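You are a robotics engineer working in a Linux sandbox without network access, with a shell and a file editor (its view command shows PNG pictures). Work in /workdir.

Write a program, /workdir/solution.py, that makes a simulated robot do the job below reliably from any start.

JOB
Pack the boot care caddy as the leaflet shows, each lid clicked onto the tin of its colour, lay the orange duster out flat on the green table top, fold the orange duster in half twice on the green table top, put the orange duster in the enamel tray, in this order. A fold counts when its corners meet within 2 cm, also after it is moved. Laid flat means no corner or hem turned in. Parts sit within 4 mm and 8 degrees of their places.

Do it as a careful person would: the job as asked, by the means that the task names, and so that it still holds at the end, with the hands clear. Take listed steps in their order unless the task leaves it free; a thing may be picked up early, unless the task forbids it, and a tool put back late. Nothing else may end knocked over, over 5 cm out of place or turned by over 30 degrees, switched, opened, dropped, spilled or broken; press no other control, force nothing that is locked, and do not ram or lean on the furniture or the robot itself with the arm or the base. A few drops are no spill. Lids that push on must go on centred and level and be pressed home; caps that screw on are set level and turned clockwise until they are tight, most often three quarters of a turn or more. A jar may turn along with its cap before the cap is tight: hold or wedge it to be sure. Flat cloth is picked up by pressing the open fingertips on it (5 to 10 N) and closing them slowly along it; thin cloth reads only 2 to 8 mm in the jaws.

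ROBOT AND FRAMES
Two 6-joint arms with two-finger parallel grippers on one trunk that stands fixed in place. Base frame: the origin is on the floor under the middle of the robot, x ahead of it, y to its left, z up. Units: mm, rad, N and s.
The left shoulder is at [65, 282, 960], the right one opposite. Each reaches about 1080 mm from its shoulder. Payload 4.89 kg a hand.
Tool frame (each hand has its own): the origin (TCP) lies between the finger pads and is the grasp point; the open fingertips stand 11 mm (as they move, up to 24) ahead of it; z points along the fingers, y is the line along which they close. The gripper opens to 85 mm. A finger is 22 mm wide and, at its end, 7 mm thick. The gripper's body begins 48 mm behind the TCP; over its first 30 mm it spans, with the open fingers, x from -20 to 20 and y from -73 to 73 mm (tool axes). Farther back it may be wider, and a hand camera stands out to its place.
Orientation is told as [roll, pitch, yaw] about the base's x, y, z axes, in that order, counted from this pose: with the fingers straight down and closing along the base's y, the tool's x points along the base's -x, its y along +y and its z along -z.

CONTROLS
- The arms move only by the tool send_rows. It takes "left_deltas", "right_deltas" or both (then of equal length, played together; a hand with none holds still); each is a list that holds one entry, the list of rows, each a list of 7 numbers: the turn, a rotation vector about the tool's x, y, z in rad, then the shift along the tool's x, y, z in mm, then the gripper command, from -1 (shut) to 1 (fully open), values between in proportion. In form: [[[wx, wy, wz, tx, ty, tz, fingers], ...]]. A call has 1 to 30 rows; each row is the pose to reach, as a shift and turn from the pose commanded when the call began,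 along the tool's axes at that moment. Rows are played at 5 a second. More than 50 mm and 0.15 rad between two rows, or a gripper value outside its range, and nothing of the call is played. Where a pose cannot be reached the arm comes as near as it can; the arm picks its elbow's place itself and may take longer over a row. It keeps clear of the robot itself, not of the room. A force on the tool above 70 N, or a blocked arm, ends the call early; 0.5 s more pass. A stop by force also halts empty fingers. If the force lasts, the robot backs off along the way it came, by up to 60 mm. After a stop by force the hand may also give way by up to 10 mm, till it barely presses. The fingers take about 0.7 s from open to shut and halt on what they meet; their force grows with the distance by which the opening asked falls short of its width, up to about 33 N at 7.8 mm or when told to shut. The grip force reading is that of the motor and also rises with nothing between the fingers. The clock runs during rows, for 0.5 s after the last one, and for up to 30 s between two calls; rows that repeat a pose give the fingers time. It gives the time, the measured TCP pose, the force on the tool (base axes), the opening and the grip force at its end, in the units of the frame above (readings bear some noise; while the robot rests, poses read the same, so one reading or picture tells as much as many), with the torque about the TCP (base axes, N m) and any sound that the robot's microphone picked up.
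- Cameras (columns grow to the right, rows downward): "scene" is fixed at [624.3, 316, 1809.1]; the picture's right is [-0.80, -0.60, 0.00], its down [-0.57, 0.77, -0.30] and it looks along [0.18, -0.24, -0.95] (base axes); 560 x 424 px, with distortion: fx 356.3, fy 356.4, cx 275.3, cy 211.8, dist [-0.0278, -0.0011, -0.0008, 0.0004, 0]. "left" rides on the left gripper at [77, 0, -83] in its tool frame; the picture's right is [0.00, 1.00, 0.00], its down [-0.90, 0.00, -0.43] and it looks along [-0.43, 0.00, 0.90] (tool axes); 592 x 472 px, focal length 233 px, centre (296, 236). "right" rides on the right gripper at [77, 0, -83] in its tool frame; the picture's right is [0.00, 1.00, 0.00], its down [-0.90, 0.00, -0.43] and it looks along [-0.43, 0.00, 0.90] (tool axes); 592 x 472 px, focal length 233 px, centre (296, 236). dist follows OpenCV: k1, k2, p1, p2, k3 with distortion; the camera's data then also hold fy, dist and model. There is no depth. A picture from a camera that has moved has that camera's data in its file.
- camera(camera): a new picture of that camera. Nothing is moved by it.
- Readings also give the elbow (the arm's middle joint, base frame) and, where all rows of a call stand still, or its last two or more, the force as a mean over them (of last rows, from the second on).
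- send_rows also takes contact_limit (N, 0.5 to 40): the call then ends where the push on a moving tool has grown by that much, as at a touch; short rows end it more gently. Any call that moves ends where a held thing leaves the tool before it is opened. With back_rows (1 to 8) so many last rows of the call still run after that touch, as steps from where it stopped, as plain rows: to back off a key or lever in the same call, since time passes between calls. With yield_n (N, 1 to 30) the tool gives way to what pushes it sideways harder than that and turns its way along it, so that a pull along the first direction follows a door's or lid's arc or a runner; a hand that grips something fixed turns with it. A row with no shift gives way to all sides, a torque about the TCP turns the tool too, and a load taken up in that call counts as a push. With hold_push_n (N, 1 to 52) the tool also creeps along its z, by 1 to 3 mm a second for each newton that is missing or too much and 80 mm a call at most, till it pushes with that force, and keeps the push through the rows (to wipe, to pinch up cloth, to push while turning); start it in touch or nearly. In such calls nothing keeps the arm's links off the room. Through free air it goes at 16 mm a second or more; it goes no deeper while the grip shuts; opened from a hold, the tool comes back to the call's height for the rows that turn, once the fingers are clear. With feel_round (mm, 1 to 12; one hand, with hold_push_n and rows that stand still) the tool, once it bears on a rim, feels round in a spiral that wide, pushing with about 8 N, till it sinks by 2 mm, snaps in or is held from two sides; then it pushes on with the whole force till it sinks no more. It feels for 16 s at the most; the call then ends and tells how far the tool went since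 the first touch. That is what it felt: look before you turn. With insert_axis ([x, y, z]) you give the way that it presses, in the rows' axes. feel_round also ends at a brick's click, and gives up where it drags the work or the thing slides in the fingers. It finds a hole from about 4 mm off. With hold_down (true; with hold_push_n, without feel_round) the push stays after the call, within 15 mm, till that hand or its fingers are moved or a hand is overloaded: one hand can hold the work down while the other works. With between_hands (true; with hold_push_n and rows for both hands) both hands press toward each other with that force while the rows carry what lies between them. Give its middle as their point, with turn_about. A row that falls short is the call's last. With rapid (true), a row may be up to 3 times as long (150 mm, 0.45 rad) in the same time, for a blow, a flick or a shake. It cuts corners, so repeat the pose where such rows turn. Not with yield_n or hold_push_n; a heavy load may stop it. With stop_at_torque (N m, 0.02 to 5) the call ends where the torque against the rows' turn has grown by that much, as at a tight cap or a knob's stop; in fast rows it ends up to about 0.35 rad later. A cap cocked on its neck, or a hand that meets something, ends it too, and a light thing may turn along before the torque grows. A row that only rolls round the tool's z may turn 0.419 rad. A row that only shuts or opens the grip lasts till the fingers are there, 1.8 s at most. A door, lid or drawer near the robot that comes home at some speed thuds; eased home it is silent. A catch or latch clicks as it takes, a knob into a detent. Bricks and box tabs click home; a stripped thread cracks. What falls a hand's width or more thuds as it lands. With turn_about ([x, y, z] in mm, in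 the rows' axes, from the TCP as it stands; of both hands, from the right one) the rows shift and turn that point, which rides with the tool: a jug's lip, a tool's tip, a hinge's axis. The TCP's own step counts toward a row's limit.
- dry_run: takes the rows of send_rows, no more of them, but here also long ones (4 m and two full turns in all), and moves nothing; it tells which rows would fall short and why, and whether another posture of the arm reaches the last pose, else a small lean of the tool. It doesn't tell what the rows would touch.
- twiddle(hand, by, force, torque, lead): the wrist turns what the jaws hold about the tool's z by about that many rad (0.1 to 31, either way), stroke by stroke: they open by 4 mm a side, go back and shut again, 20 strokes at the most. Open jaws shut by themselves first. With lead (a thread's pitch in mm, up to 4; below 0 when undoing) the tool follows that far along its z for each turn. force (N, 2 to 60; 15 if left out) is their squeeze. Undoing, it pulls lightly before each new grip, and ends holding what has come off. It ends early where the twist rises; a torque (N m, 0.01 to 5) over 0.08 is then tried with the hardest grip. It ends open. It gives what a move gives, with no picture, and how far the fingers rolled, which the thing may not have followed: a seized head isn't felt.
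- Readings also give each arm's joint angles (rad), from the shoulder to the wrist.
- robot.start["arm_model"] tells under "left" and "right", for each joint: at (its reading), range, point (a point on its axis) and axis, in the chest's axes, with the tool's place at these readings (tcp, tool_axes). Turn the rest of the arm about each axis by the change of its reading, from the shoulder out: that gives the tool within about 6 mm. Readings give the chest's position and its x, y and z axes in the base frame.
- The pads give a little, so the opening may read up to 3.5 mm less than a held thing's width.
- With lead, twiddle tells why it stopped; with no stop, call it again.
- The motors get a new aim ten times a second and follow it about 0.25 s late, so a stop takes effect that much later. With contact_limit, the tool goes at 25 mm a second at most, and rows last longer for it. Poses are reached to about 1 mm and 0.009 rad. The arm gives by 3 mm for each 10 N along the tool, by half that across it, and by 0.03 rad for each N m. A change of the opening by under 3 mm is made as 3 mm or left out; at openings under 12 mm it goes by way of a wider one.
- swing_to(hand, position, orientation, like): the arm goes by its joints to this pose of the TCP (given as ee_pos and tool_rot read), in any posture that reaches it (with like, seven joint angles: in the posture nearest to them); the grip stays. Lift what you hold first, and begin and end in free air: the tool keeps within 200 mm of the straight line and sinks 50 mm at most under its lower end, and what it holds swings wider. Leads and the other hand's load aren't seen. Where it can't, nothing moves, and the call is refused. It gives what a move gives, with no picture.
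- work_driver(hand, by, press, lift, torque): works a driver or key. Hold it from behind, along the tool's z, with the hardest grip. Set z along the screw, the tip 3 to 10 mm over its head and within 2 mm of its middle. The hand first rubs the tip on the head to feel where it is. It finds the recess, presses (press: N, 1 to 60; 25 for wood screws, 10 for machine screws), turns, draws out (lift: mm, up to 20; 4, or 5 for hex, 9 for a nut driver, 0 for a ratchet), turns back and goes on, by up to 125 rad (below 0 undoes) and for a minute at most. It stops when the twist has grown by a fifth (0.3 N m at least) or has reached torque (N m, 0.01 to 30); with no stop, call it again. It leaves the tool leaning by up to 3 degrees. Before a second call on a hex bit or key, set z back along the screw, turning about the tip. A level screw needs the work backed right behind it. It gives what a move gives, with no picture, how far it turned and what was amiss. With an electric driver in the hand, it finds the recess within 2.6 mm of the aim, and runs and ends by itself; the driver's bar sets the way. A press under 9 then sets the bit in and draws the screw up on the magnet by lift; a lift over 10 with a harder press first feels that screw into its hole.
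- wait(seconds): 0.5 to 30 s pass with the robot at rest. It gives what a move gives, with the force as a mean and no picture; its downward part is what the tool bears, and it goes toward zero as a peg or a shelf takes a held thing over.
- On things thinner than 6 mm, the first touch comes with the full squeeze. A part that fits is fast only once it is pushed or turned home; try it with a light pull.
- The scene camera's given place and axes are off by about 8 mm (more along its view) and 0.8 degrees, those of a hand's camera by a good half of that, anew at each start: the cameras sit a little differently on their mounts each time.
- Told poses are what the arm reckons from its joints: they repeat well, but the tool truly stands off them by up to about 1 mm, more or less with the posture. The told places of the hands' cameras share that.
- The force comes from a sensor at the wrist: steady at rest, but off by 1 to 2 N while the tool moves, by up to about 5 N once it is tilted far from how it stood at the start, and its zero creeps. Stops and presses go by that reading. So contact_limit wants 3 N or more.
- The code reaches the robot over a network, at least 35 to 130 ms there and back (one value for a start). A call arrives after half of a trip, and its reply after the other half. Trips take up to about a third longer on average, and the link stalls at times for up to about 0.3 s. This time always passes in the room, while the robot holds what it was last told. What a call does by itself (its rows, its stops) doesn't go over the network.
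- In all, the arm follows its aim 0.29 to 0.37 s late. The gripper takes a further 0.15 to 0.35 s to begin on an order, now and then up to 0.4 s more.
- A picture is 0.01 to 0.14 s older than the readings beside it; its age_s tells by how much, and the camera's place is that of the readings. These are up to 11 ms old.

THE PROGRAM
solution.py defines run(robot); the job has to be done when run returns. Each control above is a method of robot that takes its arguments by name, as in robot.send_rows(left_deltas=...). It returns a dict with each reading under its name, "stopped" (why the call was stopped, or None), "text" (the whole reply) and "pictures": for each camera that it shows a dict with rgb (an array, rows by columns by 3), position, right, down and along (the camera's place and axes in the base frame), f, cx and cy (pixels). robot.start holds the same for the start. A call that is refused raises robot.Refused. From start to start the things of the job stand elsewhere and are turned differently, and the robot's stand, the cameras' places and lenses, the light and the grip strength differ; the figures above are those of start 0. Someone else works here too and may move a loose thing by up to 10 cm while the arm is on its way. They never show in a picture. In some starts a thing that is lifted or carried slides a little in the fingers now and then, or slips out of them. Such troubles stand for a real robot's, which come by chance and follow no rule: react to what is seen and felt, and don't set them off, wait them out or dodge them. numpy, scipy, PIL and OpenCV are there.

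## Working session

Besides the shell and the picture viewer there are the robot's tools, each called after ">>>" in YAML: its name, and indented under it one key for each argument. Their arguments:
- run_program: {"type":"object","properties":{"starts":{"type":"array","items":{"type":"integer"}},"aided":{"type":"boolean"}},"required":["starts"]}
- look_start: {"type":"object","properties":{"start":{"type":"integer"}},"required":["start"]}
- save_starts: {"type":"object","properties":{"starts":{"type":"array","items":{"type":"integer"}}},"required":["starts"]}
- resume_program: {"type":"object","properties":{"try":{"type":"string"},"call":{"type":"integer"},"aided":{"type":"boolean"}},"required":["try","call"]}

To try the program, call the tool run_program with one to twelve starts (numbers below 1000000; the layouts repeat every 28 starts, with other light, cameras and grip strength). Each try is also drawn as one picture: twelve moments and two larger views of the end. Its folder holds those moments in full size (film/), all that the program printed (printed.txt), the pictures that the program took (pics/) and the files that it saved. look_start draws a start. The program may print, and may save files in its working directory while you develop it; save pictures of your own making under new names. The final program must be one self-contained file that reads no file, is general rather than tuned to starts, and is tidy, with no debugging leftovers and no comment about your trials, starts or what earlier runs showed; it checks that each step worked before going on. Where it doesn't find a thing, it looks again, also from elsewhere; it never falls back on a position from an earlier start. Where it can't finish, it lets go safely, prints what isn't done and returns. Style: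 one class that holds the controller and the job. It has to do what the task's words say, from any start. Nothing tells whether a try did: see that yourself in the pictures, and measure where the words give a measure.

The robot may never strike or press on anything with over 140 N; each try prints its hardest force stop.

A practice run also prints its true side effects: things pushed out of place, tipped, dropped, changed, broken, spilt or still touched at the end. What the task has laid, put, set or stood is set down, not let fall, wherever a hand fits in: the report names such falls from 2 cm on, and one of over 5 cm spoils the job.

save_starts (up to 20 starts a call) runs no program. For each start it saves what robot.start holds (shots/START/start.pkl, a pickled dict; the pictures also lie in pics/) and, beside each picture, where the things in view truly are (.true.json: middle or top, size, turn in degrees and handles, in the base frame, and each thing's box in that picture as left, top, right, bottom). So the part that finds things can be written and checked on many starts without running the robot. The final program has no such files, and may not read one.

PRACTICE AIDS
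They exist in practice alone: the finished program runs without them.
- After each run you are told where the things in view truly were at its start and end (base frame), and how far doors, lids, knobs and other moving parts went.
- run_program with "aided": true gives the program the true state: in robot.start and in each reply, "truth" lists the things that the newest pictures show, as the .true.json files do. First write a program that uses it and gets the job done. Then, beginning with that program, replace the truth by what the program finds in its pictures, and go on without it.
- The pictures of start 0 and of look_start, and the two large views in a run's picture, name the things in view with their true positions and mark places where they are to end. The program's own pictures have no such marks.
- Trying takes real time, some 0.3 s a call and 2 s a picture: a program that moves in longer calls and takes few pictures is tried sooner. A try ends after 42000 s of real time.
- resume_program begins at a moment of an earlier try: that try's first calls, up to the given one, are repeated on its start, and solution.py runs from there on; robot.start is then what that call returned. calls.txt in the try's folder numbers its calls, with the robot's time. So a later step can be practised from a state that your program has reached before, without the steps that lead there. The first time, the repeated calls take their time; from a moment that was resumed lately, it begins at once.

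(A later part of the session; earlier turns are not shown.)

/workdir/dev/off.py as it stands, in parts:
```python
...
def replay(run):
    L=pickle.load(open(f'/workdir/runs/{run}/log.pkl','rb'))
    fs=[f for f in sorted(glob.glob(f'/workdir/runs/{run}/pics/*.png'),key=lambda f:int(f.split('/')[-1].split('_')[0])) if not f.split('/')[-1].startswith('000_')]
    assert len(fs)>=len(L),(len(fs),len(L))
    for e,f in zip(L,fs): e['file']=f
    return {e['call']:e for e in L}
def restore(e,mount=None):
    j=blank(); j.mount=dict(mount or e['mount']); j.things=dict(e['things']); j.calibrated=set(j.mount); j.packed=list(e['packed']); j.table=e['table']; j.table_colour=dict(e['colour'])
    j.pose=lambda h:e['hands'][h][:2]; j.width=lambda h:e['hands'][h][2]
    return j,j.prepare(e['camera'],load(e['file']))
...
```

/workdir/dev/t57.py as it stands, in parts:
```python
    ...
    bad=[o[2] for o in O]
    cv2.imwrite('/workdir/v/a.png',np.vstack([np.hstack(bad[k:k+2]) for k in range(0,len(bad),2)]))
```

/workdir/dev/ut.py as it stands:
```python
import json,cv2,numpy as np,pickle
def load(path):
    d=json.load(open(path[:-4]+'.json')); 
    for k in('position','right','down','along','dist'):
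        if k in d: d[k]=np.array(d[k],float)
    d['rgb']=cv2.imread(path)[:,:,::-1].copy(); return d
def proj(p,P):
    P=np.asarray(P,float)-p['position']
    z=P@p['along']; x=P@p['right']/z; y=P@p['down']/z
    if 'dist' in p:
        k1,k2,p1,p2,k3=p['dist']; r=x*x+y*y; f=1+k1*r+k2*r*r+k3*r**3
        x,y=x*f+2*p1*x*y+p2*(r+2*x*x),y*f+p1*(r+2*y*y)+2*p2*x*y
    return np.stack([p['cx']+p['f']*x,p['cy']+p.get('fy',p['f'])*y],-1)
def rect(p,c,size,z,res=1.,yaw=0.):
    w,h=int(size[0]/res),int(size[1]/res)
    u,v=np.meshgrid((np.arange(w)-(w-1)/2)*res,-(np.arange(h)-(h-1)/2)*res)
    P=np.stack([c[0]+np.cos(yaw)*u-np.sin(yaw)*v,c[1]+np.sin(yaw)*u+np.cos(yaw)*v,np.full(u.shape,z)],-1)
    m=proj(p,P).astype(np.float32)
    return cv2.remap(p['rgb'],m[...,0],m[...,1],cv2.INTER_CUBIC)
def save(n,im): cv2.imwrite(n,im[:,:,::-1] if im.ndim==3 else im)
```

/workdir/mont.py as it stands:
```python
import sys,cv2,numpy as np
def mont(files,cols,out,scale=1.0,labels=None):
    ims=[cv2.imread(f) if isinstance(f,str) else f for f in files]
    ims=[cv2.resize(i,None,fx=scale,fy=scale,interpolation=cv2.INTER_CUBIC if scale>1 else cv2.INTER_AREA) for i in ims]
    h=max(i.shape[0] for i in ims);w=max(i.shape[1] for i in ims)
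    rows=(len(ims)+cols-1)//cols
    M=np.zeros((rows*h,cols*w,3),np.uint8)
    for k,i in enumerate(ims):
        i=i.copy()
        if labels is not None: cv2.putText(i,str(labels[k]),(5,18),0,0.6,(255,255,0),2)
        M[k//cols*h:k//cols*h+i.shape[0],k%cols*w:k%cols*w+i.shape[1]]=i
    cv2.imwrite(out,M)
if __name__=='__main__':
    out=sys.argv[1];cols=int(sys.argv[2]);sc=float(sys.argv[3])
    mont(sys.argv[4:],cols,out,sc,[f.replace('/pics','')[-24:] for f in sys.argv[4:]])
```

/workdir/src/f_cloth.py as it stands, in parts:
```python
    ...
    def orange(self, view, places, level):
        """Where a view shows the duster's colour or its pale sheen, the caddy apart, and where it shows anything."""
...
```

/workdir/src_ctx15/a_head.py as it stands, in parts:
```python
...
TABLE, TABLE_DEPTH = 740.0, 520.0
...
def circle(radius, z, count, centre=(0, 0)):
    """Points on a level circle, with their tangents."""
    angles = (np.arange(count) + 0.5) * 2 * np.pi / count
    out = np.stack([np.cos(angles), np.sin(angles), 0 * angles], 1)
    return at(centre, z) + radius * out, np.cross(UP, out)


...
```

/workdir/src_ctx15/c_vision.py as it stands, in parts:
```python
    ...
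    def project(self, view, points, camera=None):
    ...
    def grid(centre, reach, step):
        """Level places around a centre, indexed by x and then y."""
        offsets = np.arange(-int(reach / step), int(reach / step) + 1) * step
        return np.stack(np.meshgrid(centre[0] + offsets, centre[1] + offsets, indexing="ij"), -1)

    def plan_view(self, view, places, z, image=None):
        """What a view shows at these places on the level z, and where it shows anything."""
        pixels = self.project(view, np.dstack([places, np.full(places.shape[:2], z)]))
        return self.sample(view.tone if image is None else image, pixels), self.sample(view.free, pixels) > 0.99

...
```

```bash
cd /workdir; cat src/y_run.py src/z_debug.py; cat build.sh dev/x.sh dev/sum.sh dev/seg.sh; cat dev/x29.tmpl; ls runs 2>/dev/null | tail -3; ls | head -40
```

```text
    # ---------------------------------------------------------------- the job

    def run(self):
        steps = ["pack the caddy", "lay the duster flat", "fold it once", "fold it again", "put it in the tray"]
        done = 0
        try:
            if self.survey() and all(self.pack(name) for name in SEATS):
                done = 1 + self.finish_duster()
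            self.put_down()
            for hand in SIDE:
                self.park(hand)
        except (RuntimeError, self.robot.Refused) as trouble:
            print("Stopped:", trouble)
        print("Not done: " + ", ".join(steps[done:]) if steps[done:] else "The job is done.")


def run(robot):
    Job(robot).run()


import time, pickle, traceback
np.set_printoptions(precision=1, suppress=True, linewidth=200)
NAMES={'boot care caddy':'wooden caddy','black polish tin':'black tin','red polish tin':'red tin','green polish tin':'green tin','black tin lid':'black lid','red tin lid':'red lid','green tin lid':'green lid','black shoe brush':'black brush','yellow shoe brush':'yellow brush','leather oil bottle':'oil bottle'}
TRUTH={}; LOG=[]; T0=time.time()
def dprint(*a,**k):
    with open('dbg.txt','a') as f: print(*a,file=f)
class Spy:
    def __init__(s,r):
        s.r=r; s.start=r.start; s.Refused=r.Refused; s.n=0; s.take(r.start)
    def take(s,o):
        t=o.get('truth') or []
        for x in (t if isinstance(t,list) else t['things']): TRUTH[NAMES.get(x['name'],x['name'])]=dict(x,call=s.n)
        s.t=o.get('time_s',getattr(s,'t',0))
    def __getattr__(s,k):
        def f(**kw):
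            s.n+=1; o=getattr(s.r,k)(**kw); s.take(o)
            extra=[l for l in o['text'].split('\n') if l and 'joints allow' not in l and 'force on the tool changed' not in l and not l.startswith(('left_','right_','chest','time_s','truth')) ] if k!='camera' else []
            if extra: dprint(f'   [{s.n} t={s.t}]',' | '.join(extra)[:330],flush=True)
            return o
        return f
def _P(self,*a): dprint(f'{self.robot.n:3} t={self.robot.t:.0f} r={time.time()-T0:.0f}',*a,flush=True)
def _err(name,pose):
    t=TRUTH.get(name)
    if not t: return ''
    c=pose[0]+pose[1][:,2]*SIZE[shape_of(name)][2]/2
    y=np.degrees(wrap(2*(heading(pose[1][:,0])-np.radians(t['yaw'])))/2) if shape_of(name) in('caddy','brush') else 0
    return f"err {c-t['centre']} yaw {y:.1f} tilt {np.degrees(np.arccos(min(pose[1][2,2],1))):.1f}/{t['tilt']} @{t['call']}"
def dbg(self,tag,name,*a):
    h=self.packer; _P(self,tag,name,*a,'F',self.force(h),'w',self.width(h))
def dbg_hand(self,name,view,firm,fit,exp):
    R=self.pose(self.packer)[1]
    _P(self,' inhand',name,*[f and f'e {f.error:.2f} s {f.support:.2f} d {(f.pose[0]-exp[0])@R} {np.degrees(Rotation.from_matrix(f.pose[1]@exp[1].T).as_rotvec()@R[:,1]):.1f} |' for f in(firm,fit)],'exp',_err(name,exp))
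def dbg_sits(self,name,view,f,others):
    s=self.seat(name)
    _P(self,' SITS',name,f and f'e {f.error:.2f} s {f.support:.2f} shown {f.shown:.2f} col {self.colour_match(view,name,f.pose,others):.2f} d {f.pose[0]-s[0]}',_err(name,s))
def dbg_caddy(self,view,fit):
    _P(self,' caddy',fit and (f'sup {fit.support:.2f} shown {fit.shown:.2f}',_err(CADDY,fit.pose)))
def dbg_plan(self,name,p):
    _P(self,'TOOK',name,p and f'pitch {np.degrees(np.arcsin(p.hold[1][0,2])):.0f} hold {p.hold[0]} room {p.take.room:.1f} {p.put.room:.1f} roll {np.degrees(p.put.roll):.1f} w {self.width(self.packer)}',name in self.things and _err(name,self.things[name]))
def dbg_stray(self,name,pose):
    t=TRUTH.get(name)
    if t: _P(self,'STRAY',name,0,1,'tilt',t['tilt'],'z',t['centre'][2]-740-SIZE[shape_of(name)][2]/2,'in caddy',(t['centre']-self.things[CADDY][0])@self.things[CADDY][1])
    _P(self,'LOCATE',f"{max([f[0] for f in self.found],default=0):.2f}",pose and t and f"d{np.linalg.norm(pose[0]+pose[1][:,2]*SIZE[shape_of(name)][2]/2-t['centre']):.0f}",pose and f"t{np.degrees(np.arccos(min(pose[1][2,2],1))):.0f}")
Job.dbg_stray=dbg_stray
def dbg_survey(self):
    _P(self,'mount',{h:m*[1,1,1,1e3,1e3,1e3] for h,m in self.mount.items()},self.table and (self.table.axes[:,1]*100,self.table.low,self.table.high))
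    for n in [CADDY,*SEATS]: dprint('    ',n,_err(n,self.things[n]) if n in self.things else 'MISSING')
for f in (dbg_sits,dbg,dbg_hand,dbg_caddy,dbg_plan,dbg_survey): setattr(Job,f.__name__,f)
Job.P=_P
_look=Job.look
def look(self,c):
    v=_look(self,c)
    for e in LOG: e['extra'].pop('ground',None)
    LOG.append(dict(call=self.robot.n,camera=c,hands=v.hands,mount=dict(self.mount),things=dict(self.things),packed=list(self.packed),table=self.table,truth={k:x for k,x in TRUTH.items()},colour=dict(self.table_colour),extra=dict(bench=self.bench,duster=self.duster,loose=self.loose,ground=self.ground,pinched=dict(self.pinched))))
    pickle.dump(LOG,open('log.pkl','wb')); return v
Job.look=look
import base64
def DT():
    d=TRUTH.get('orange duster',{}); return np.array(d.get('own_corners',np.zeros((4,3))),float)
def dbg2(self,tag):
    _P(self,tag,*[f'{h} tip {self.tip(h)} F {self.force(h)} w {self.width(h)} |' for h in SIDE if self.opening[h]<60])
def dbg_cloth(self,seen,droop=None):
    d=TRUTH.get('orange duster',{})
    _P(self,'CLOTH',seen and f'area {seen.area:.0f} centre {seen.centre} cut {seen.cut}','open',d.get('lies_open'),'top',d.get('top_z'),DT().astype(int).tolist(),'@',d.get('call'))
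    if seen is None: return
    c=np.round(seen.centre); c[0]-=40*(droop is not None); pl=self.grid(c,220,1)
    im=np.ascontiguousarray(self.plan_view(seen.view,pl,TABLE+2,np.asarray(seen.view.lens['rgb']))[0][::-1,::-1,::-1])
    px=lambda p:(int(220-(p[1]-c[1])),int(220-(p[0]-c[0])))
    for q in seen.rim[::4]: cv2.circle(im,px(q),0,(255,255,0),-1)
    for k,q in enumerate(DT()): cv2.circle(im,px(q),3,(255,0,0),1); cv2.putText(im,f'{k}:{q[2]-740:.0f}',px(q+(0,-5,0)),0,.4,(255,0,0),1)
    cv2.putText(im,f"{self.robot.n} c{c.astype(int)} A{seen.area/900:.0f} open {d.get('lies_open')} top {d.get('top_z',0)-740:.0f}",(3,432),0,.45,(0,0,0),1)
    self.last=(im,px,f'cloth_{self.robot.n:03}.png'); cv2.imwrite(self.last[2],im)
def dbg_raw(self,*hands):
    if not RAW: return
    for h in hands:
        v=self.look(h); im=np.ascontiguousarray(np.asarray(v.lens['rgb'])[:,:,::-1]).copy()
        for k,q in enumerate(DT()): cv2.circle(im,tuple(self.project(v,q).round().astype(int).tolist()),3,(255,0,0),1)
        im=cv2.resize(im[110:470,116:476],(440,440),interpolation=cv2.INTER_CUBIC)[::-1,::-1].copy()
        cv2.imwrite(f'near_{self.robot.n:03}.png',cv2.putText(im,h,(3,432),0,.6,(0,255,255),1))
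    self.dbg_cloth(None)
RAW=False; Job.dbg_raw=dbg_raw
def dbg_tray(self,f):
    t=TRUTH.get('enamel tray',{}); _P(self,'TRAY',f and f'{f.error:.2f} {f.support:.2f} {f.shown:.2f} {f.pose[0]} {np.degrees(heading(f.pose[1][:,0])):.0f}',t.get('centre'),t.get('yaw'))
BUDGET=1200
def dbg_round(self,done):
    c=DT(); D=np.linalg.norm(c[:,None]-c,axis=-1); d=TRUTH.get('orange duster',{})
    _P(self,'ROUND done',done,'open',d.get('lies_open'),'top',d.get('top_z',740)-740,'pairs',np.sort(D[np.triu_indices(4,1)]).round())
    if done<4 and self.robot.t>BUDGET+400*(done>0): raise SystemError('budget')
Job.dbg_round=dbg_round
def dbg_hang(self):
    if HANG: self.look('scene'); self.dbg2('hang'); self.dbg_cloth(None)
HANG=False
def dbg_peek(self,hands,tag):
    if not PEEK: return
    for h in hands:
        v=self.look(h); c=self.project(v,self.tip(h)).round().astype(int); half=130
        im=np.ascontiguousarray(np.asarray(v.lens['rgb'])[max(c[1]-half,0):c[1]+half,max(c[0]-half,0):c[0]+half,::-1])
        im=cv2.resize(im,(440,440),interpolation=cv2.INTER_CUBIC)[::-1,::-1].copy()
        cv2.imwrite(f'near_{self.robot.n:03}.png',cv2.putText(im,h+' '+tag,(3,432),0,.6,(0,255,255),1))
    self.dbg_cloth(None)
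PEEK=False; Job.dbg_peek=dbg_peek
Job.dbg_tray=dbg_tray; Job.dbg_hang=dbg_hang
def dbg_spots(self,spots,best):
    _P(self,'stance',best and {h:(round(np.degrees(wrap(w.yaw))),round(np.degrees(w.pitch))) for h,w in best[1].items()},best and round(best[0]))
    if not hasattr(self,"last"): return
    im,px,name=self.last
    for h,(p,u,*_) in spots.items():
        cv2.arrowedLine(im,px(p-23*u),px(p+23*u),(0,0,255) if h=='right' else (0,160,0),2)
    cv2.imwrite(name,im)
Job.dbg_spots=dbg_spots
Job.dbg2=dbg2; Job.dbg_cloth=dbg_cloth
def run(robot):
    try:
        j=Job(Spy(robot))
        if robot.start['time_s']>1:
            states=pickle.loads(base64.b64decode(STATE))
            e=states[min(states,key=lambda t:abs(t-robot.start['time_s']))] if len(states)>1 else list(states.values())[0]
            for k,v in e.items(): setattr(j,k,v)
            if j.bench: j.bench.askew=wrap(heading(j.bench.edge)-heading(j.bench.ahead))
            for h in SIDE: j.opening[h]=0. if j.width(h)<12 else j.width(h)
            experiment(j)
        elif 'fresh' in globals(): fresh(j)
        else: j.run()
    except Exception: print(traceback.format_exc()[-60:]); dprint(traceback.format_exc())
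#!/bin/bash
cd /workdir
if [ "$1" = final ]; then cat src/[a-y]_*.py | grep -v '#DBG' > solution.py; else cat src/[a-z]_*.py > solution.py; fi
python3 -m py_compile solution.py && wc -l solution.py
#!/bin/bash
# x.sh TEMPLATE RUN:call 'python assignments'
cd /workdir; (cat dev/lab2.py; echo "$3"; cat dev/$1.tmpl) > dev/cur.py; dev/res.sh dev/cur.py $2
#!/bin/bash
# sum.sh RUN : compact story of the cloth stage
python3 - "$@" <<'P'
import sys,re,glob
for d in sorted(x for a in sys.argv[1:] for x in glob.glob(f'/workdir/runs/{a}*')):
    out=[]
    for l in open(d+'/dbg.txt'):
        n=(re.findall(r'\d+',l) or [''])[0]; w='/'.join(re.findall(r' w ([-\d.]+) \|',l))
        if 'ROUND' in l:
            m=re.search(r'done (\d) open (\S+) top (\S+) pairs \[(.*)\]',l); p=[int(float(x)) for x in m[4].split()]
            s=f'[{n}:D{m[1]} {m[2]}'+({'1':f' min{p[0]} top{m[3][:-2]}','2':f' {p[:2]}','3':f' max{p[-1]}','4':f' max{p[-1]}'}.get(m[1],''))+']'
        elif 'TROUBLE' in l: s='!'+' '.join(l.split('TROUBLE ')[1].split(' [')[0].split()[1:-1][-4:])+'<'+','.join(re.findall(r"'(\w+)'",l.split(' [')[-1])[-4:])+'>'
        elif 'SMOOTH' in l: m=re.search(r'SMOOTH (\w+) (\S+) swing (\S+)',l); s=f'{m[1]}({m[3]})'
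        elif ' pinched ' in l: s='p'+w
        elif ' clasped ' in l: s='c'+w
        elif ' taut ' in l: s='SPREAD'
        elif 'dodge' in l: s='dodge'
        elif 'left the tool' in l: s=f'slip@{n}'
        elif 'passed its limit' in l or 'blocked' in l: s=f'FORCE@{n}'
        else: continue
        if out and out[-1][0]==s: out[-1][1]+=1
        else: out.append([s,1])
    print(d.split('/')[-1],' '.join(s+(f'x{k}' if k>1 else '') for s,k in out),'\n')
P
#!/bin/bash
# seg.sh RUN from to [hide] : log between calls, and list of pictures into /tmp/pics
cd /workdir
python3 - "$@" <<'P'
import sys,re,glob
r,a,b=sys.argv[1],int(sys.argv[2]),int(sys.argv[3]); hide='stops so far: \d+, the hardest at \d+ N$|TRAY|stance|pressed|give way|detour'+('|'+sys.argv[4] if sys.argv[4:] else '')
for l in open(f'runs/{r}/dbg.txt'):
    n=int((re.findall(r'\d+',l) or [0])[0])
    if a<=n<=b and 't=' in l and not re.search(hide,l):
        l=re.sub(r' t=\S+ r=\d+|area \d+ centre \[[^]]*\] cut \w+| @ \d+$|array','',l.strip()); print(re.sub(' +',' ',l.replace(', ',','))[:200])
open('/tmp/pics','a').write(' '.join(f for f in sorted(glob.glob(f'runs/{r}/cloth_*.png')+glob.glob(f'runs/{r}/near_*.png'),key=lambda f:int(f.split('_')[-1][:-4])) if a<=int(f.split('_')[-1][:-4])<=b)+' ')
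P
def experiment(j):
    global ROUNDS,BUDGET
    j.pinched={}; BUDGET=9999
    j.duster=j.bench.centre; j.loose=heading(-j.bench.ahead) if BEFORE<2 else heading(SIDE[j.tray_hand()]*j.bench.aside)
    prog=j.progress; first=[BEFORE]
    j.progress=lambda s,b:prog(s,first.pop() if first else b)
    ROUNDS=NR
    j.P('DONE',j.finish_duster())
091_start390
092_start371
093_start371
__pycache__
build.sh
dev
mont.py
pics
runs
shots
solution.py
src
src_ctx11
src_ctx12
src_ctx13
src_ctx14
src_ctx15
start0
v
```

```bash
cd /workdir; cat src/b_motion.py; cat dev/off.py; cat dev/t51.py
```

```text
    def __init__(self, robot):
        self.robot = robot
        self.state = dict(robot.start)
        self.opening = {hand: 85.0 for hand in SIDE}
        self.table_colour, self.mount, self.calibrated = {}, {}, set()
        self.heard = []
        self.things, self.packed = {}, []
        self.table = None
        self.packer = "left"
        self.pinched = {}
        self.largest, self.tried = 0.0, []
        self.ground = self.bench = self.duster = None
        self.lifts, self.misses, self.loose = itertools.count(), 0, 0.0

    # ---------------------------------------------------------------- moving

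    def pose(self, hand):
        axes = Rotation.from_euler("xyz", self.state[hand + "_tool_rot"]).as_matrix() @ DOWNWARD
        return np.array(self.state[hand + "_ee_pos"], float), axes

    def width(self, hand):
        return float(np.clip(self.state[hand + "_width"], 0, 85))

    def force(self, hand):
        return np.array(self.state[hand + "_contact_force"], float)

    def shoulder(self, hand):
        return np.array(self.state["chest position"]) + (60, 420 * SIDE[hand], 0)

    def posture(self, hand, pose):
        """The stretch from shoulder to wrist, the arm's heading and the wrist's roll and bend for a tool pose."""
        position, axes = pose
        x, y, z = position - 242 * axes[:, 2] - self.shoulder(hand)
        radius = np.sqrt(max(x * x + y * y - 133.5 ** 2, 1))
        bearing = np.arctan2(y, x) + SIDE[hand] * np.arctan2(133.5, radius)
        cos, sin = np.cos(bearing), np.sin(bearing)
        link = axes.T @ (-sin, cos, 0)
        link = np.array([-link[1], link[0], 0]) / max(np.hypot(link[0], link[1]), 1e-6)
        offset = 100 * axes @ link
        out = offset[0] * cos + offset[1] * sin
        reach = np.hypot(radius - out, z - offset[2])
        forearm = np.arccos(np.clip((reach ** 2 + 392 ** 2 - 425 ** 2) / (2 * 392 * reach), -1, 1))
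        bend = np.arctan2(radius - out, z - offset[2]) + forearm + np.arctan2(offset[2], out)
        return reach, bearing, np.arctan2(link[1], -link[0]), bend

    def reaches(self, hand, pose, margin=0):
        """Tells whether a pose is within the joints' ranges and keeps the hand off its own forearm."""
        reach, bearing, roll, bend = self.posture(hand, pose)
        outward = SIDE[hand] * pose[1][:, 2] @ spin(bearing)[:, 1]
        return 170 < reach < 811 - margin and abs(roll) < 2.75 and bend < 4.68 and outward < 0.82

    def limbs(self, hand, pose):
        """Balls that cover the forearm, wrist and hand at a tool pose, as centres and radii."""
        position, axes = pose
        bearing = spin(self.posture(hand, pose)[1])
        inward = -SIDE[hand] * bearing[:, 1]
        link = unit(np.cross(axes[:, 2], bearing[:, 1])) * np.sign(-axes[2, 2])
        third = position - 242 * axes[:, 2]
        second = third - 100 * link
        first = second - 127 * inward
        span = first - self.shoulder(hand)
        length = min(np.linalg.norm(span), 816)
        along = (length ** 2 + 425 ** 2 - 392 ** 2) / (2 * length)
        elbow = (self.shoulder(hand) + along * unit(span)
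                 + np.sqrt(max(425 ** 2 - along ** 2, 0)) * np.cross(unit(span), bearing[:, 1]))
        pieces = [(elbow, first, 46), (first - 20 * inward, second, 48), (second - 20 * link, third, 48),
                  (third - 20 * axes[:, 2], position - 80 * axes[:, 2], 48),
                  (position + axes @ (0, -35, -40), position + axes @ (0, 35, -40), 25),
                  (position + axes @ (40, 0, -110), position + axes @ LENS, 32)]
        return (np.concatenate([np.linspace(a, b, 8) for a, b, _ in pieces]),
                np.repeat([radius for *_, radius in pieces], 8))

    def gap(self, poses):
        """The room between the two arms at these tool poses; a hand without one stays where it is."""
        (left, left_radii), (right, right_radii) = (self.limbs(hand, poses.get(hand) or self.pose(hand)) for hand in SIDE)
        return (np.linalg.norm(left[:, None] - right, axis=-1) - left_radii[:, None] - right_radii).min()

    def passable(self, tracks):
        """Tells whether the arms keep clear of each other along these tracks."""
        least = min(12, self.gap({}) - 3)
        return all(self.gap({hand: row[:2] for hand, row in zip(tracks, rows)}) >= least for rows in zip(*tracks.values()))

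    def dodge(self, hand, track):
        """A free hand's track, bent round the other arm where it is high enough; it ends as near to its goal as it can."""
        rows = [(*self.pose(hand), track[0][2])] + track
        for size, angle in itertools.product((45, 90, 160, 260), (0, 0.8, -0.8, 1.6, -1.6, 2.4, -2.4)):
            offset = at(size * toward(SIDE[hand] * (np.pi / 2 + angle)), 0)
            poses = self.route(hand, [(position + ramp(position[2] - TABLE, 45, 130) * offset, axes) for position, axes, _ in rows], 49)
            if self.passable({hand: poses}) and all(
                    pose[0][2] < TABLE + 50 or not self.table or self.room(pose, 85, self.things) > 0 for pose in poses):
                back = self.path(hand, poses[-1], track[-1][:2], 25)
                poses += itertools.takewhile(lambda pose: self.gap({hand: pose}) > 16, back)
                self.P('dodge', hand, size, angle, poses[-1][0] - track[-1][0])  #DBG
                return [(*pose, track[-1][2]) for pose in poses + poses[-1:] * 2]
        raise RuntimeError("the arms would meet")

    def path(self, hand, start, goal, step=45.0):
        """Poses from start to goal, turning the way round that the wrist allows."""
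        (lean0, yaw0), (lean1, yaw1) = split(start[1]), split(goal[1])
        (bearing0, roll0), (bearing1, roll1) = self.posture(hand, start)[1:3], self.posture(hand, goal)[1:3]
        likely = wrap(bearing1 - bearing0) - (roll1 - roll0)
        swing = likely + wrap(yaw1 - yaw0 - likely)
        count = int(max(np.linalg.norm(goal[0] - start[0]) / step,
                        np.hypot(swing, np.linalg.norm(lean1 - lean0)) / 0.135)) + 1
        poses = []
        for share in np.arange(1, count + 1) / count:
            position = start[0] + share * (goal[0] - start[0])
            axes = turn(lean0 + share * (lean1 - lean0)) @ tool_axes(yaw0 + share * swing)
            poses.append((position, axes))
        return poses

    def within_reach(self, hand, pose):
        """The pose, drawn toward the shoulder as far as the arm needs."""
        inward = unit((self.shoulder(hand) - pose[0]) * (1, 1, 0))
        for _ in range(3):
            pose = pose[0] + inward * max(self.posture(hand, pose)[0] - 812, 0), pose[1]
        return pose

    def subdivide(self, tracks):
        """The tracks, with rows put in wherever a step is longer than the robot takes."""
        fine = {hand: [(*self.pose(hand), None)] for hand in tracks}
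        for rows in zip(*tracks.values()):
            steps = [(*done[-1][:2], row[0] - done[-1][0], Rotation.from_matrix(row[1] @ done[-1][1].T).as_rotvec(), row[2])
                     for done, row in zip(fine.values(), rows)]
            count = 1 + int(max(max(np.linalg.norm(step[2]) / 49.5, np.linalg.norm(step[3]) / 0.147) for step in steps))
            for done, (position, axes, shift, twist, opening) in zip(fine.values(), steps):
                done += [(position + share * shift, turn(share * twist) @ axes, opening) for share in np.arange(1, count + 1) / count]
        return {hand: track[1:] for hand, track in fine.items()}

    def play(self, tracks, **options):
        """Plays each hand's list of (position, axes, opening); tells why it stopped early, if it did.
        It goes on where only cloth that was not meant to be held has left the fingers."""
        count = max(map(len, tracks.values()))
        tracks = self.subdivide({hand: track + track[-1:] * (count - len(track)) for hand, track in tracks.items()})
        if not self.passable(tracks):
            if options or any(hand in self.pinched for hand in tracks):
                raise RuntimeError("the arms would meet")
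            return any([self.play({hand: self.dodge(hand, track)}) for hand, track in tracks.items()])
        origins, count = {hand: self.pose(hand) for hand in SIDE}, max(map(len, tracks.values()))
        for first in range(0, count, 30):
            deltas = {}
            for hand, track in tracks.items():
                rows, (origin, frame) = track[first:first + 30], origins[hand]
                deltas[hand + "_deltas"] = [[[*Rotation.from_matrix(frame.T @ axes).as_rotvec().tolist(),
                                              *((position - origin) @ frame).tolist(), 2 * opening / 85 - 1]
                                             for position, axes, opening in rows]]
                origins[hand], self.opening[hand] = rows[-1][:2], rows[-1][2]
            self.state.update(self.robot.send_rows(**deltas, **options))
            self.heard += [line for line in self.state["text"].splitlines() if line.startswith("heard")]
            brushed = re.search(r"row (\d+).*left the tool", self.state["text"])
            if brushed and self.bench and not self.pinched and first + int(brushed[1]) < count:
                return self.play({hand: track[first + int(brushed[1]):] for hand, track in tracks.items()}, **options)
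            if self.state["stopped"]:
                break
        return self.state["stopped"]

    def route(self, hand, goals, step=45.0):
        poses = [self.pose(hand)]
        for goal in goals:
            poses += self.path(hand, poses[-1], goal, step)
        rows = poses[:1]
        for pose in poses[1:]:
            rows += self.path(hand, rows[-1], self.within_reach(hand, pose), 49.0)
        return rows[1:]

    def move(self, hand, *goals, opening=None, step=45.0, settle=0, **options):
        opening = self.opening[hand] if opening is None else float(opening)
        track = [(*pose, opening) for pose in self.route(hand, goals, step)]
        return self.play({hand: track + track[-1:] * settle}, **options)

    def grip(self, hand, opening, rows=2):
        return self.play({hand: [(*self.pose(hand), float(opening))] * rows})

    def travel(self, hand, goal, height, **options):
        """Goes to a pose with the TCP no lower than height while it moves sideways."""
        here = self.pose(hand)
        goals = [raised(here, height - here[0][2])] if here[0][2] < height - 2 else []
        goals += [raised(goal, height - goal[0][2])] if goal[0][2] < height - 2 else []
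        return self.move(hand, *goals, goal, **options)

    def press(self, hand, force, rows, **options):
        """Pushes straight down with this force."""
        position, axes = self.pose(hand)
        return self.play({hand: [(position, axes, self.opening[hand])] * rows},
                         hold_push_n=force, insert_axis=(-UP @ axes).tolist(), **options)

    def park(self, hand):
        """Takes a hand out of the way, high up in front of its own shoulder."""
        place = at(self.shoulder(hand) + (400, 0, 0), TABLE + 290)
        if np.linalg.norm(self.pose(hand)[0] - place) > 20:
            self.travel(hand, (place, tool_axes(0)), TABLE + 160)

    def clearance(self, points, things):
        """How far points are from these things and from the leaflets behind the table."""
        gaps = [self.table.back - 35 + 0.25 * (points[:, 2] - TABLE) - points @ self.table.axes[:, 1]]
        gaps += [distance_to(shape_of(name), (points - position) @ axes, name == TRAY) for name, (position, axes) in things.items()]
        return np.min(gaps, 0)

    def arm_room(self, hand, pose):
        """How far the forearm and the wrist stay from the table and all that stands on it."""
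        centres, radii = self.limbs(hand, pose)
        return (np.minimum(self.clearance(centres, self.things), centres[:, 2] - TABLE) - radii)[:29].min()

    def room(self, pose, opening, things):
        """How much room the hand has at a pose."""
        hulls = hand_hulls(opening)
        local = np.concatenate([((hull[:, None] + hull) / 2)[np.triu_indices(len(hull))] for hull in hulls] + [[LENS]])
        near = {name: place for name, place in things.items()
                if np.linalg.norm(place[0][:2] - pose[0][:2]) < 130 + SIZE[shape_of(name)][0]}
        gaps = self.clearance(pose[0] + local @ pose[1].T, near)
        return min(gaps[:-1].min(), gaps[-1] - 30)

import sys,json,pickle,glob,time,numpy as np,cv2
sys.path.insert(0,'/workdir/dev'); sys.path.insert(0,'/workdir')
from ut import load
from mont import mont
np.set_printoptions(precision=2,suppress=True,linewidth=200)
src=''.join(open(f).read() for f in sorted(glob.glob('/workdir/src/[a-y]_*.py')))
exec(compile(src,'sol','exec'),globals())
NAMES={'boot care caddy':'wooden caddy','black polish tin':'black tin','red polish tin':'red tin','green polish tin':'green tin','black tin lid':'black lid','red tin lid':'red lid','green tin lid':'green lid','black shoe brush':'black brush','yellow shoe brush':'yellow brush','leather oil bottle':'oil bottle'}
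def truth(s):
    T={}
    for c in ['scene','left','right']:
        for t in json.load(open(f'/workdir/shots/{s}/pics/000_{c}.true.json'))['things']: T[NAMES.get(t['name'],t['name'])]=t
    return T
CAM=np.array([[0,1,0],[-0.9024,0,-0.4309],[-0.4309,0,0.9024]]).T
def blank():
    j=Job.__new__(Job); j.table_colour={}; j.mount={}; j.things={}; j.table=None; j.calibrated=set(); j.dbg_hand=lambda *a:None; j.dbg_caddy=lambda *a:None; j.packed=[]; j.packer='left'; j.state={'chest position':[0,0,960.]}; return j
def getview(j,path,width=85):
    p=load(path); cam=path[:-4].split('_')[-1]
    A=np.array([p['right'],p['down'],p['along']]).T; R=A@CAM.T; pos=p['position']-R@LENS
    j.pose=lambda h:(pos,R); j.width=lambda h:width
    return j.prepare(cam,p)
def draw(j,view,fits,scale=1,mask=True):
    im=np.ascontiguousarray(np.asarray(view.lens['rgb'])[:,:,::-1]); im=cv2.resize(im,None,fx=scale,fy=scale,interpolation=cv2.INTER_CUBIC)
    if mask:
        cs,_=cv2.findContours(cv2.resize((view.free<.5).astype(np.uint8),None,fx=scale,fy=scale),cv2.RETR_LIST,cv2.CHAIN_APPROX_SIMPLE); cv2.drawContours(im,cs,-1,(255,0,255),1)
    for n,f in fits.items():
        if f is None: continue
        px=(j.project(view,f.pose[0]+f.local@f.pose[1].T)+.5)*scale-.5
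        for q in px: cv2.circle(im,tuple(np.round(q*16).astype(int)),8,(255,255,0),-1,cv2.LINE_AA,4)
        cv2.putText(im,f'{n} {f.support:.2f}',tuple((px.mean(0)+[-30,-15*scale]).astype(int)),0,.4,(0,0,255),1)
    return im
def replay(run):
    L=pickle.load(open(f'/workdir/runs/{run}/log.pkl','rb'))
    fs=[f for f in sorted(glob.glob(f'/workdir/runs/{run}/pics/*.png'),key=lambda f:int(f.split('/')[-1].split('_')[0])) if not f.split('/')[-1].startswith('000_')]
    assert len(fs)>=len(L),(len(fs),len(L))
    for e,f in zip(L,fs): e['file']=f
    return {e['call']:e for e in L}
def restore(e,mount=None):
    j=blank(); j.mount=dict(mount or e['mount']); j.things=dict(e['things']); j.calibrated=set(j.mount); j.packed=list(e['packed']); j.table=e['table']; j.table_colour=dict(e['colour'])
    j.pose=lambda h:e['hands'][h][:2]; j.width=lambda h:e['hands'][h][2]
    return j,j.prepare(e['camera'],load(e['file']))
def tpose(t,n):
    return np.array(t['centre'])-UP*SIZE[shape_of(n)][2]/2,spin(np.radians(t['yaw']))
import re,sys
from off import *
from multiprocessing import Pool
def one(d):
    out=[]; run=d.split('/')[-2]
    try: R=replay(run)
    except Exception as e: return out
    for l in open(d):
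        m=re.match(r' *(\d+) .*ROUND done (\d)',l)
        if not m or int(m[1]) not in R: continue
        e=R[int(m[1])]; t=e['truth'].get('orange duster')
        if not t: continue
        c=np.array(t['own_corners']); D=np.sort(np.linalg.norm(c[:,None]-c,axis=-1)[np.triu_indices(4,1)])
        kind=1 if D[1]<60 and D[2]>240 else 2 if D[5]<70 and t['top_z']<775 else 0
        if not kind: continue
        j,v=restore(e); j.bench=e['extra']['bench']; s=j.silhouette(v,np.array(t['centre']))
        if not s: continue
        f=j.frame(s); short,long=sorted((f.depth,f.width))
        if kind==1:
            lo=snap(heading(c.mean(0)[:2]-s.centre),f.yaw+np.pi/2*(f.depth>f.width),2); h=j.hem(s,lo)
            out.append((kind,round(D[1]),f'{run}:{m[1]} d{m[2]} top {t["top_z"]-740:.0f} short {short:.0f} long {long:.0f} fill {f.fill:.3f} loose {h.length:.0f} {h.open} area {s.area/900:.1f}'))
        else:
            tips,p=j.tips(s,f.yaw); dg=np.linalg.norm(tips[:2]-tips[2:],axis=1)
            out.append((kind,round(D[5]),f'{run}:{m[1]} d{m[2]} top {t["top_z"]-740:.0f} short {short:.0f} long {long:.0f} fill {f.fill:.3f} area {s.area/900:.1f} diag {dg.round()}'))
    return out
if __name__=='__main__':
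    D=sorted(x for a in sys.argv[1:] for x in glob.glob(f'/workdir/runs/{a}*/dbg.txt'))
    for a in sorted(sum(Pool(2).map(one,D),[])): print(*a)
```

```bash
cd /workdir; for r in 087_start395 087_start380 087_start390 091_start390; do echo $r; grep -n "shifts" runs/$r/dbg.txt | cut -c1-200; done; ls runs/087_start395/cloth_34* runs/087_start380/cloth_28* runs/087_start390/cloth_29* runs/091_start390/cloth_0[23]*
```

```text
087_start395
148:306 t=612 r=959 shifts [array([60.2,  1.7]), array([60.1,  7.5])]
167:347 t=709 r=1168 shifts [array([ 53.2, -15.3]), array([118.7,  -7.8])]
087_start380
137:289 t=552 r=890 shifts [array([ 9.5, 63.9])]
087_start390
154:298 t=568 r=823 shifts [array([ 3.2, 59. ])]
285:522 t=1103 r=1896 shifts [array([ 7.5, 63.2]), array([10.3, 64.5])]
091_start390
15: 30 t=673 r=795 shifts [array([ 2.4, 68.4])]
runs/087_start380/cloth_288.png
runs/087_start390/cloth_297.png
runs/087_start395/cloth_346.png
runs/087_start395/cloth_347.png
runs/091_start390/cloth_029.png
runs/091_start390/cloth_039.png
```

```bash
cd /workdir; cat > dev/t67.py <<'E'
from off import *
ims=[]
for run,calls in (('087_start395',(346,347)),('087_start380',(288,289)),('087_start390',(297,298))):
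    R=replay(run)
    for c in calls:
        e=R[c]; j,v=restore(e); j.bench=e['extra']['bench']
        raw=np.ascontiguousarray(np.asarray(v.lens['rgb'])[:,:,::-1]).copy()
        t=e['truth']['orange duster']
        for q in np.array(t['own_corners'],float): cv2.circle(raw,tuple(j.project(v,q).round().astype(int).tolist()),3,(255,0,0),1)
        cs,_=cv2.findContours((v.free<.5).astype(np.uint8),cv2.RETR_LIST,cv2.CHAIN_APPROX_SIMPLE); cv2.drawContours(raw,cs,-1,(255,0,255),1)
        ims.append(raw)
        print(run,c,e['camera'],t['own_corners'])
cv2.imwrite('/workdir/v/a.png',np.vstack([np.hstack(ims[i:i+2]) for i in (0,2,4)]))
E
cd dev; python3 t67.py
```

```text
087_start395 346 left [[714.0, -32.0, 822.0], [714.0, -35.0, 820.0], [636.0, -46.0, 741.0], [633.0, -42.0, 741.0]]
087_start395 347 right [[714.0, -32.0, 822.0], [714.0, -35.0, 820.0], [636.0, -46.0, 741.0], [633.0, -42.0, 741.0]]
087_start380 288 left [[660.0, 213.0, 823.0], [657.0, 126.0, 741.0], [369.0, 125.0, 746.0], [365.0, 215.0, 819.0]]
087_start380 289 right [[660.0, 213.0, 823.0], [657.0, 126.0, 741.0], [369.0, 125.0, 746.0], [365.0, 215.0, 819.0]]
087_start390 297 left [[683.0, 264.0, 823.0], [687.0, 178.0, 742.0], [394.0, 170.0, 741.0], [391.0, 262.0, 823.0]]
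087_start390 298 right [[683.0, 264.0, 823.0], [687.0, 178.0, 742.0], [394.0, 170.0, 741.0], [391.0, 262.0, 823.0]]
```

View /workdir/v/a.png

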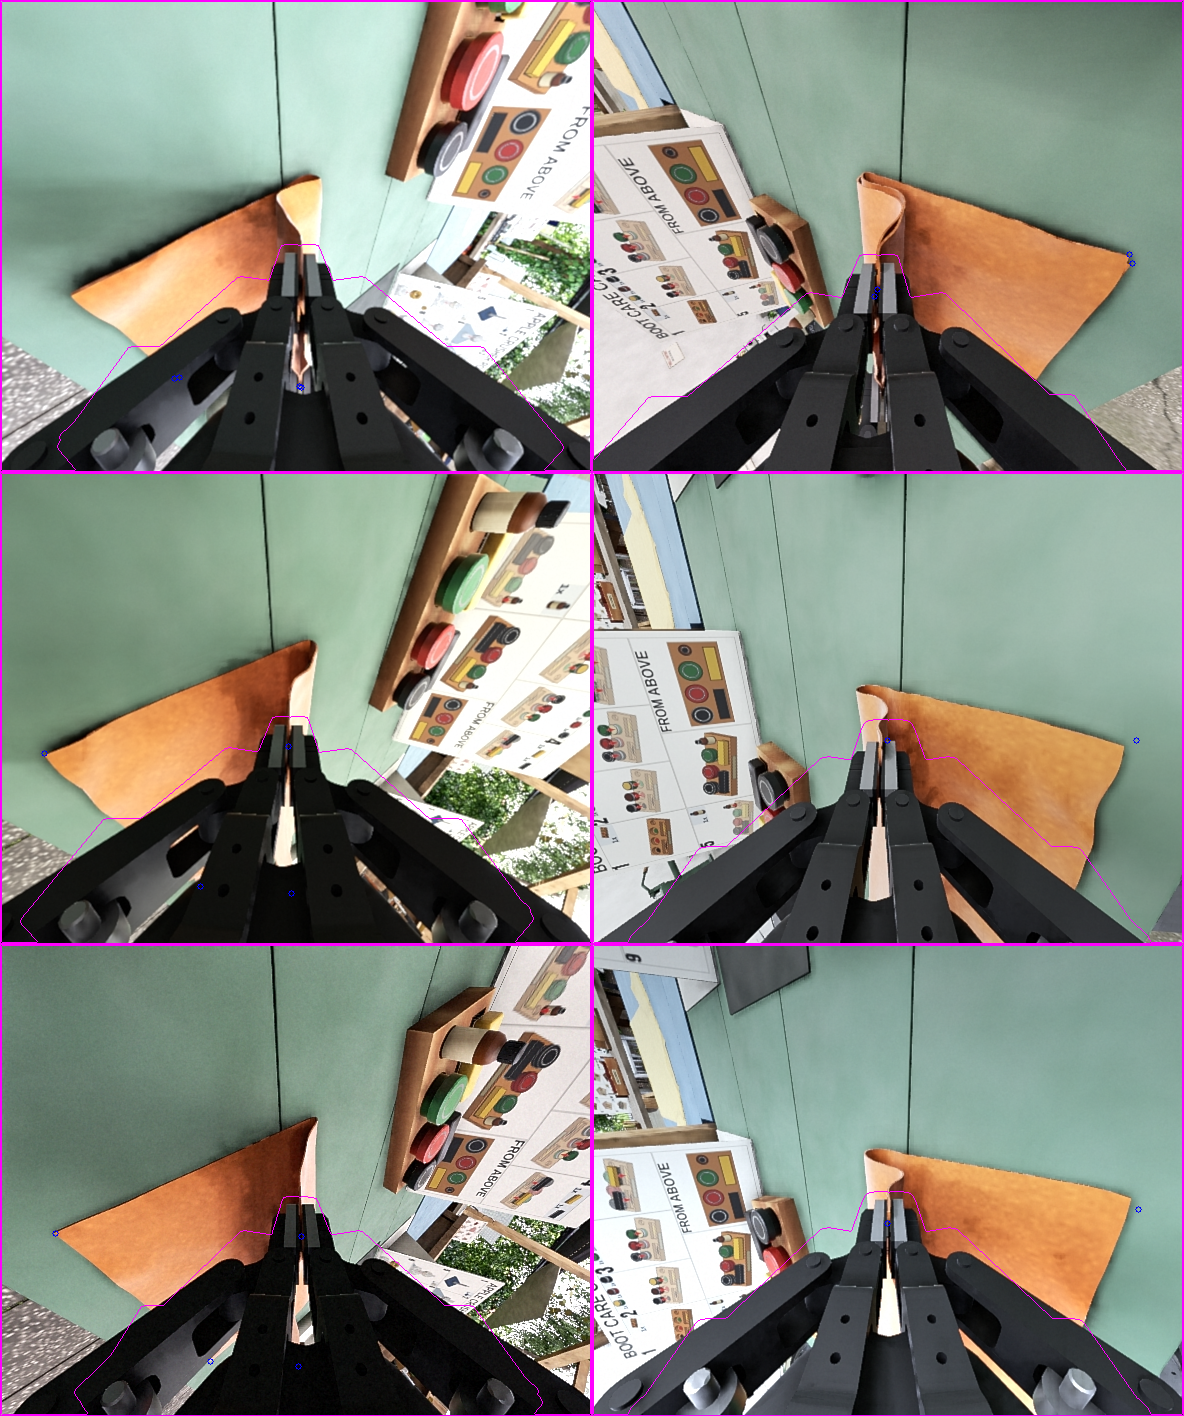

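```bash
cd /workdir; cat > dev/t67.py <<'E'
from off import *
ims=[]
for run,calls in (('087_start395',(346,347)),('087_start380',(288,289)),('087_start390',(297,298))):
    R=replay(run)
    for c in calls:
        e=R[c]; j,v=restore(e); j.bench=e['extra']['bench']
        t=e['truth']['orange duster']
        places=j.grid(j.bench.edge+100*j.bench.ahead,220,1)
        o,sh=j.orange(v,places,5.0)
        im=j.plan_view(v,places,TABLE+5,np.asarray(v.lens['rgb']))[0][:,:,::-1].copy()
        cs,_=cv2.findContours(o,cv2.RETR_EXTERNAL,cv2.CHAIN_APPROX_NONE); cv2.drawContours(im,cs,-1,(255,255,0),1)
        print(run,c,e['camera'],sorted(cv2.contourArea(x) for x in cs)[-3:],list(e['mount']))
        ims.append(im[::-1,::-1])
cv2.imwrite('/workdir/v/a.png',np.vstack([np.hstack(ims[i:i+3]) for i in (0,3)]))
E
cd dev; python3 t67.py
```

```text
087_start395 346 left [11659.5] ['left', 'right']
087_start395 347 right [16327.0] ['left', 'right']
087_start380 288 left [12303.0] ['left']
087_start380 289 right [8364.5] ['left']
087_start390 297 left [14450.0] ['left']
087_start390 298 right [9428.0] ['left']
```

View /workdir/v/a.png

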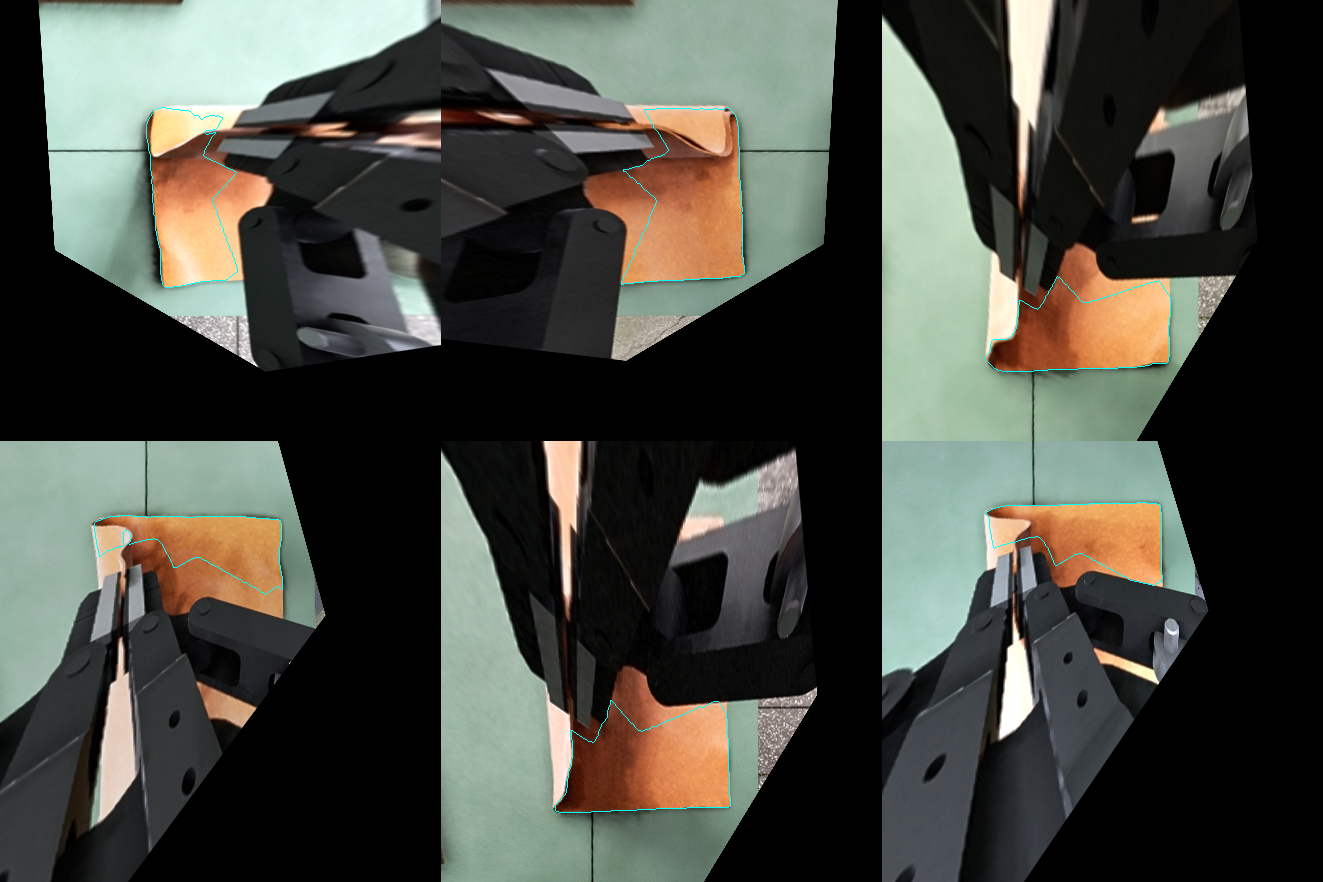

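```bash
cd /workdir; rm -f /tmp/pics; dev/seg.sh 087_start395 312 360 2>/dev/null | cut -c1-170; python3 mont.py v/a.png 3 1 $(cat /tmp/pics)
```

```text
313 CLOTH open 0.51 top 757.0 [[624,188,746],[622,188,741],[617,-104,741],[622,-106,743]]
313 frame -1.0 150 306 area 48.9 fill 0.956 blunt [2.9 3.7 4.4 3.9] [95. 83. 84. 90.] 334
313 ROUND done 2 open 0.51 top 17.0 pairs [ 5. 6. 292. 292. 294. 294.]
319 glided left tip [694.2 87.8 740.7] F [-1.6 0.9 8.8] w 0.0 | right tip [795.9 -10.8 742. ] F [-3.1 0.2 9.8] w 0.0 |
323 CLOTH open 0.53 top 758.0 [[600,-32,747],[599,-35,741],[892,-37,741],[894,-32,743]]
323 frame 0.0 306 150 area 48.3 fill 0.946 blunt [3.1 4.9 2.3] [92. 78. 89.] 264
323 ROUND done 2 open 0.53 top 18.0 pairs [ 6. 7. 292. 293. 294. 295.]
323 present 298.8849029161571 [-35.2 -1.2] 0.0
329 glided left tip [623.2 86.6 741.5] F [3.6 0.1 9.3] w 0.0 | right tip [623.9 -18.3 741.1] F [ 2.9 0.3 10.6] w 0.0 |
333 CLOTH open 0.51 top 751.0 [[568,-33,731],[574,-35,722],[858,-39,741],[860,-34,743]]
333 present 298.8849029161571 [-0.5 0.4] 0.49999999999999434
333 clasp {'left': ([584.2, 93.9]),'right': ([583.9,-22.1])} {'left': 1.25,'right': 1.25} 44
342 clasped left tip [584.5 94.5 741. ] F [ 0.1 -2.8 1.1] w 3.0 | right tip [584.7 -22.5 742.7] F [ 0.3 -0.8 4.6] w 2.3 |
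346 CLOTH open 0.3 top 824.0 [[714,-32,822],[714,-35,820],[636,-46,741],[633,-42,741]]
347 CLOTH open 0.3 top 824.0 [[714,-32,822],[714,-35,820],[636,-46,741],[633,-42,741]]
347 shifts [([ 53.2,-15.3]),([118.7, -7.8])]
354 CLOTH open 0.28 top 759.0 [[615,-50,747],[613,-51,741],[626,-45,742],[624,-41,741]]
354 frame 0.5 155 157 area 25.9 fill 0.958 blunt [3.9 2.9 1.5 1.9] [ 93. 86. 92. 105.] 243
354 ROUND done 3 open 0.28 top 19.0 pairs [ 5. 6. 13. 14. 14. 15.]
357 present 152.9028799572177 [-51.3 11.2] -0.49999999999999434
```

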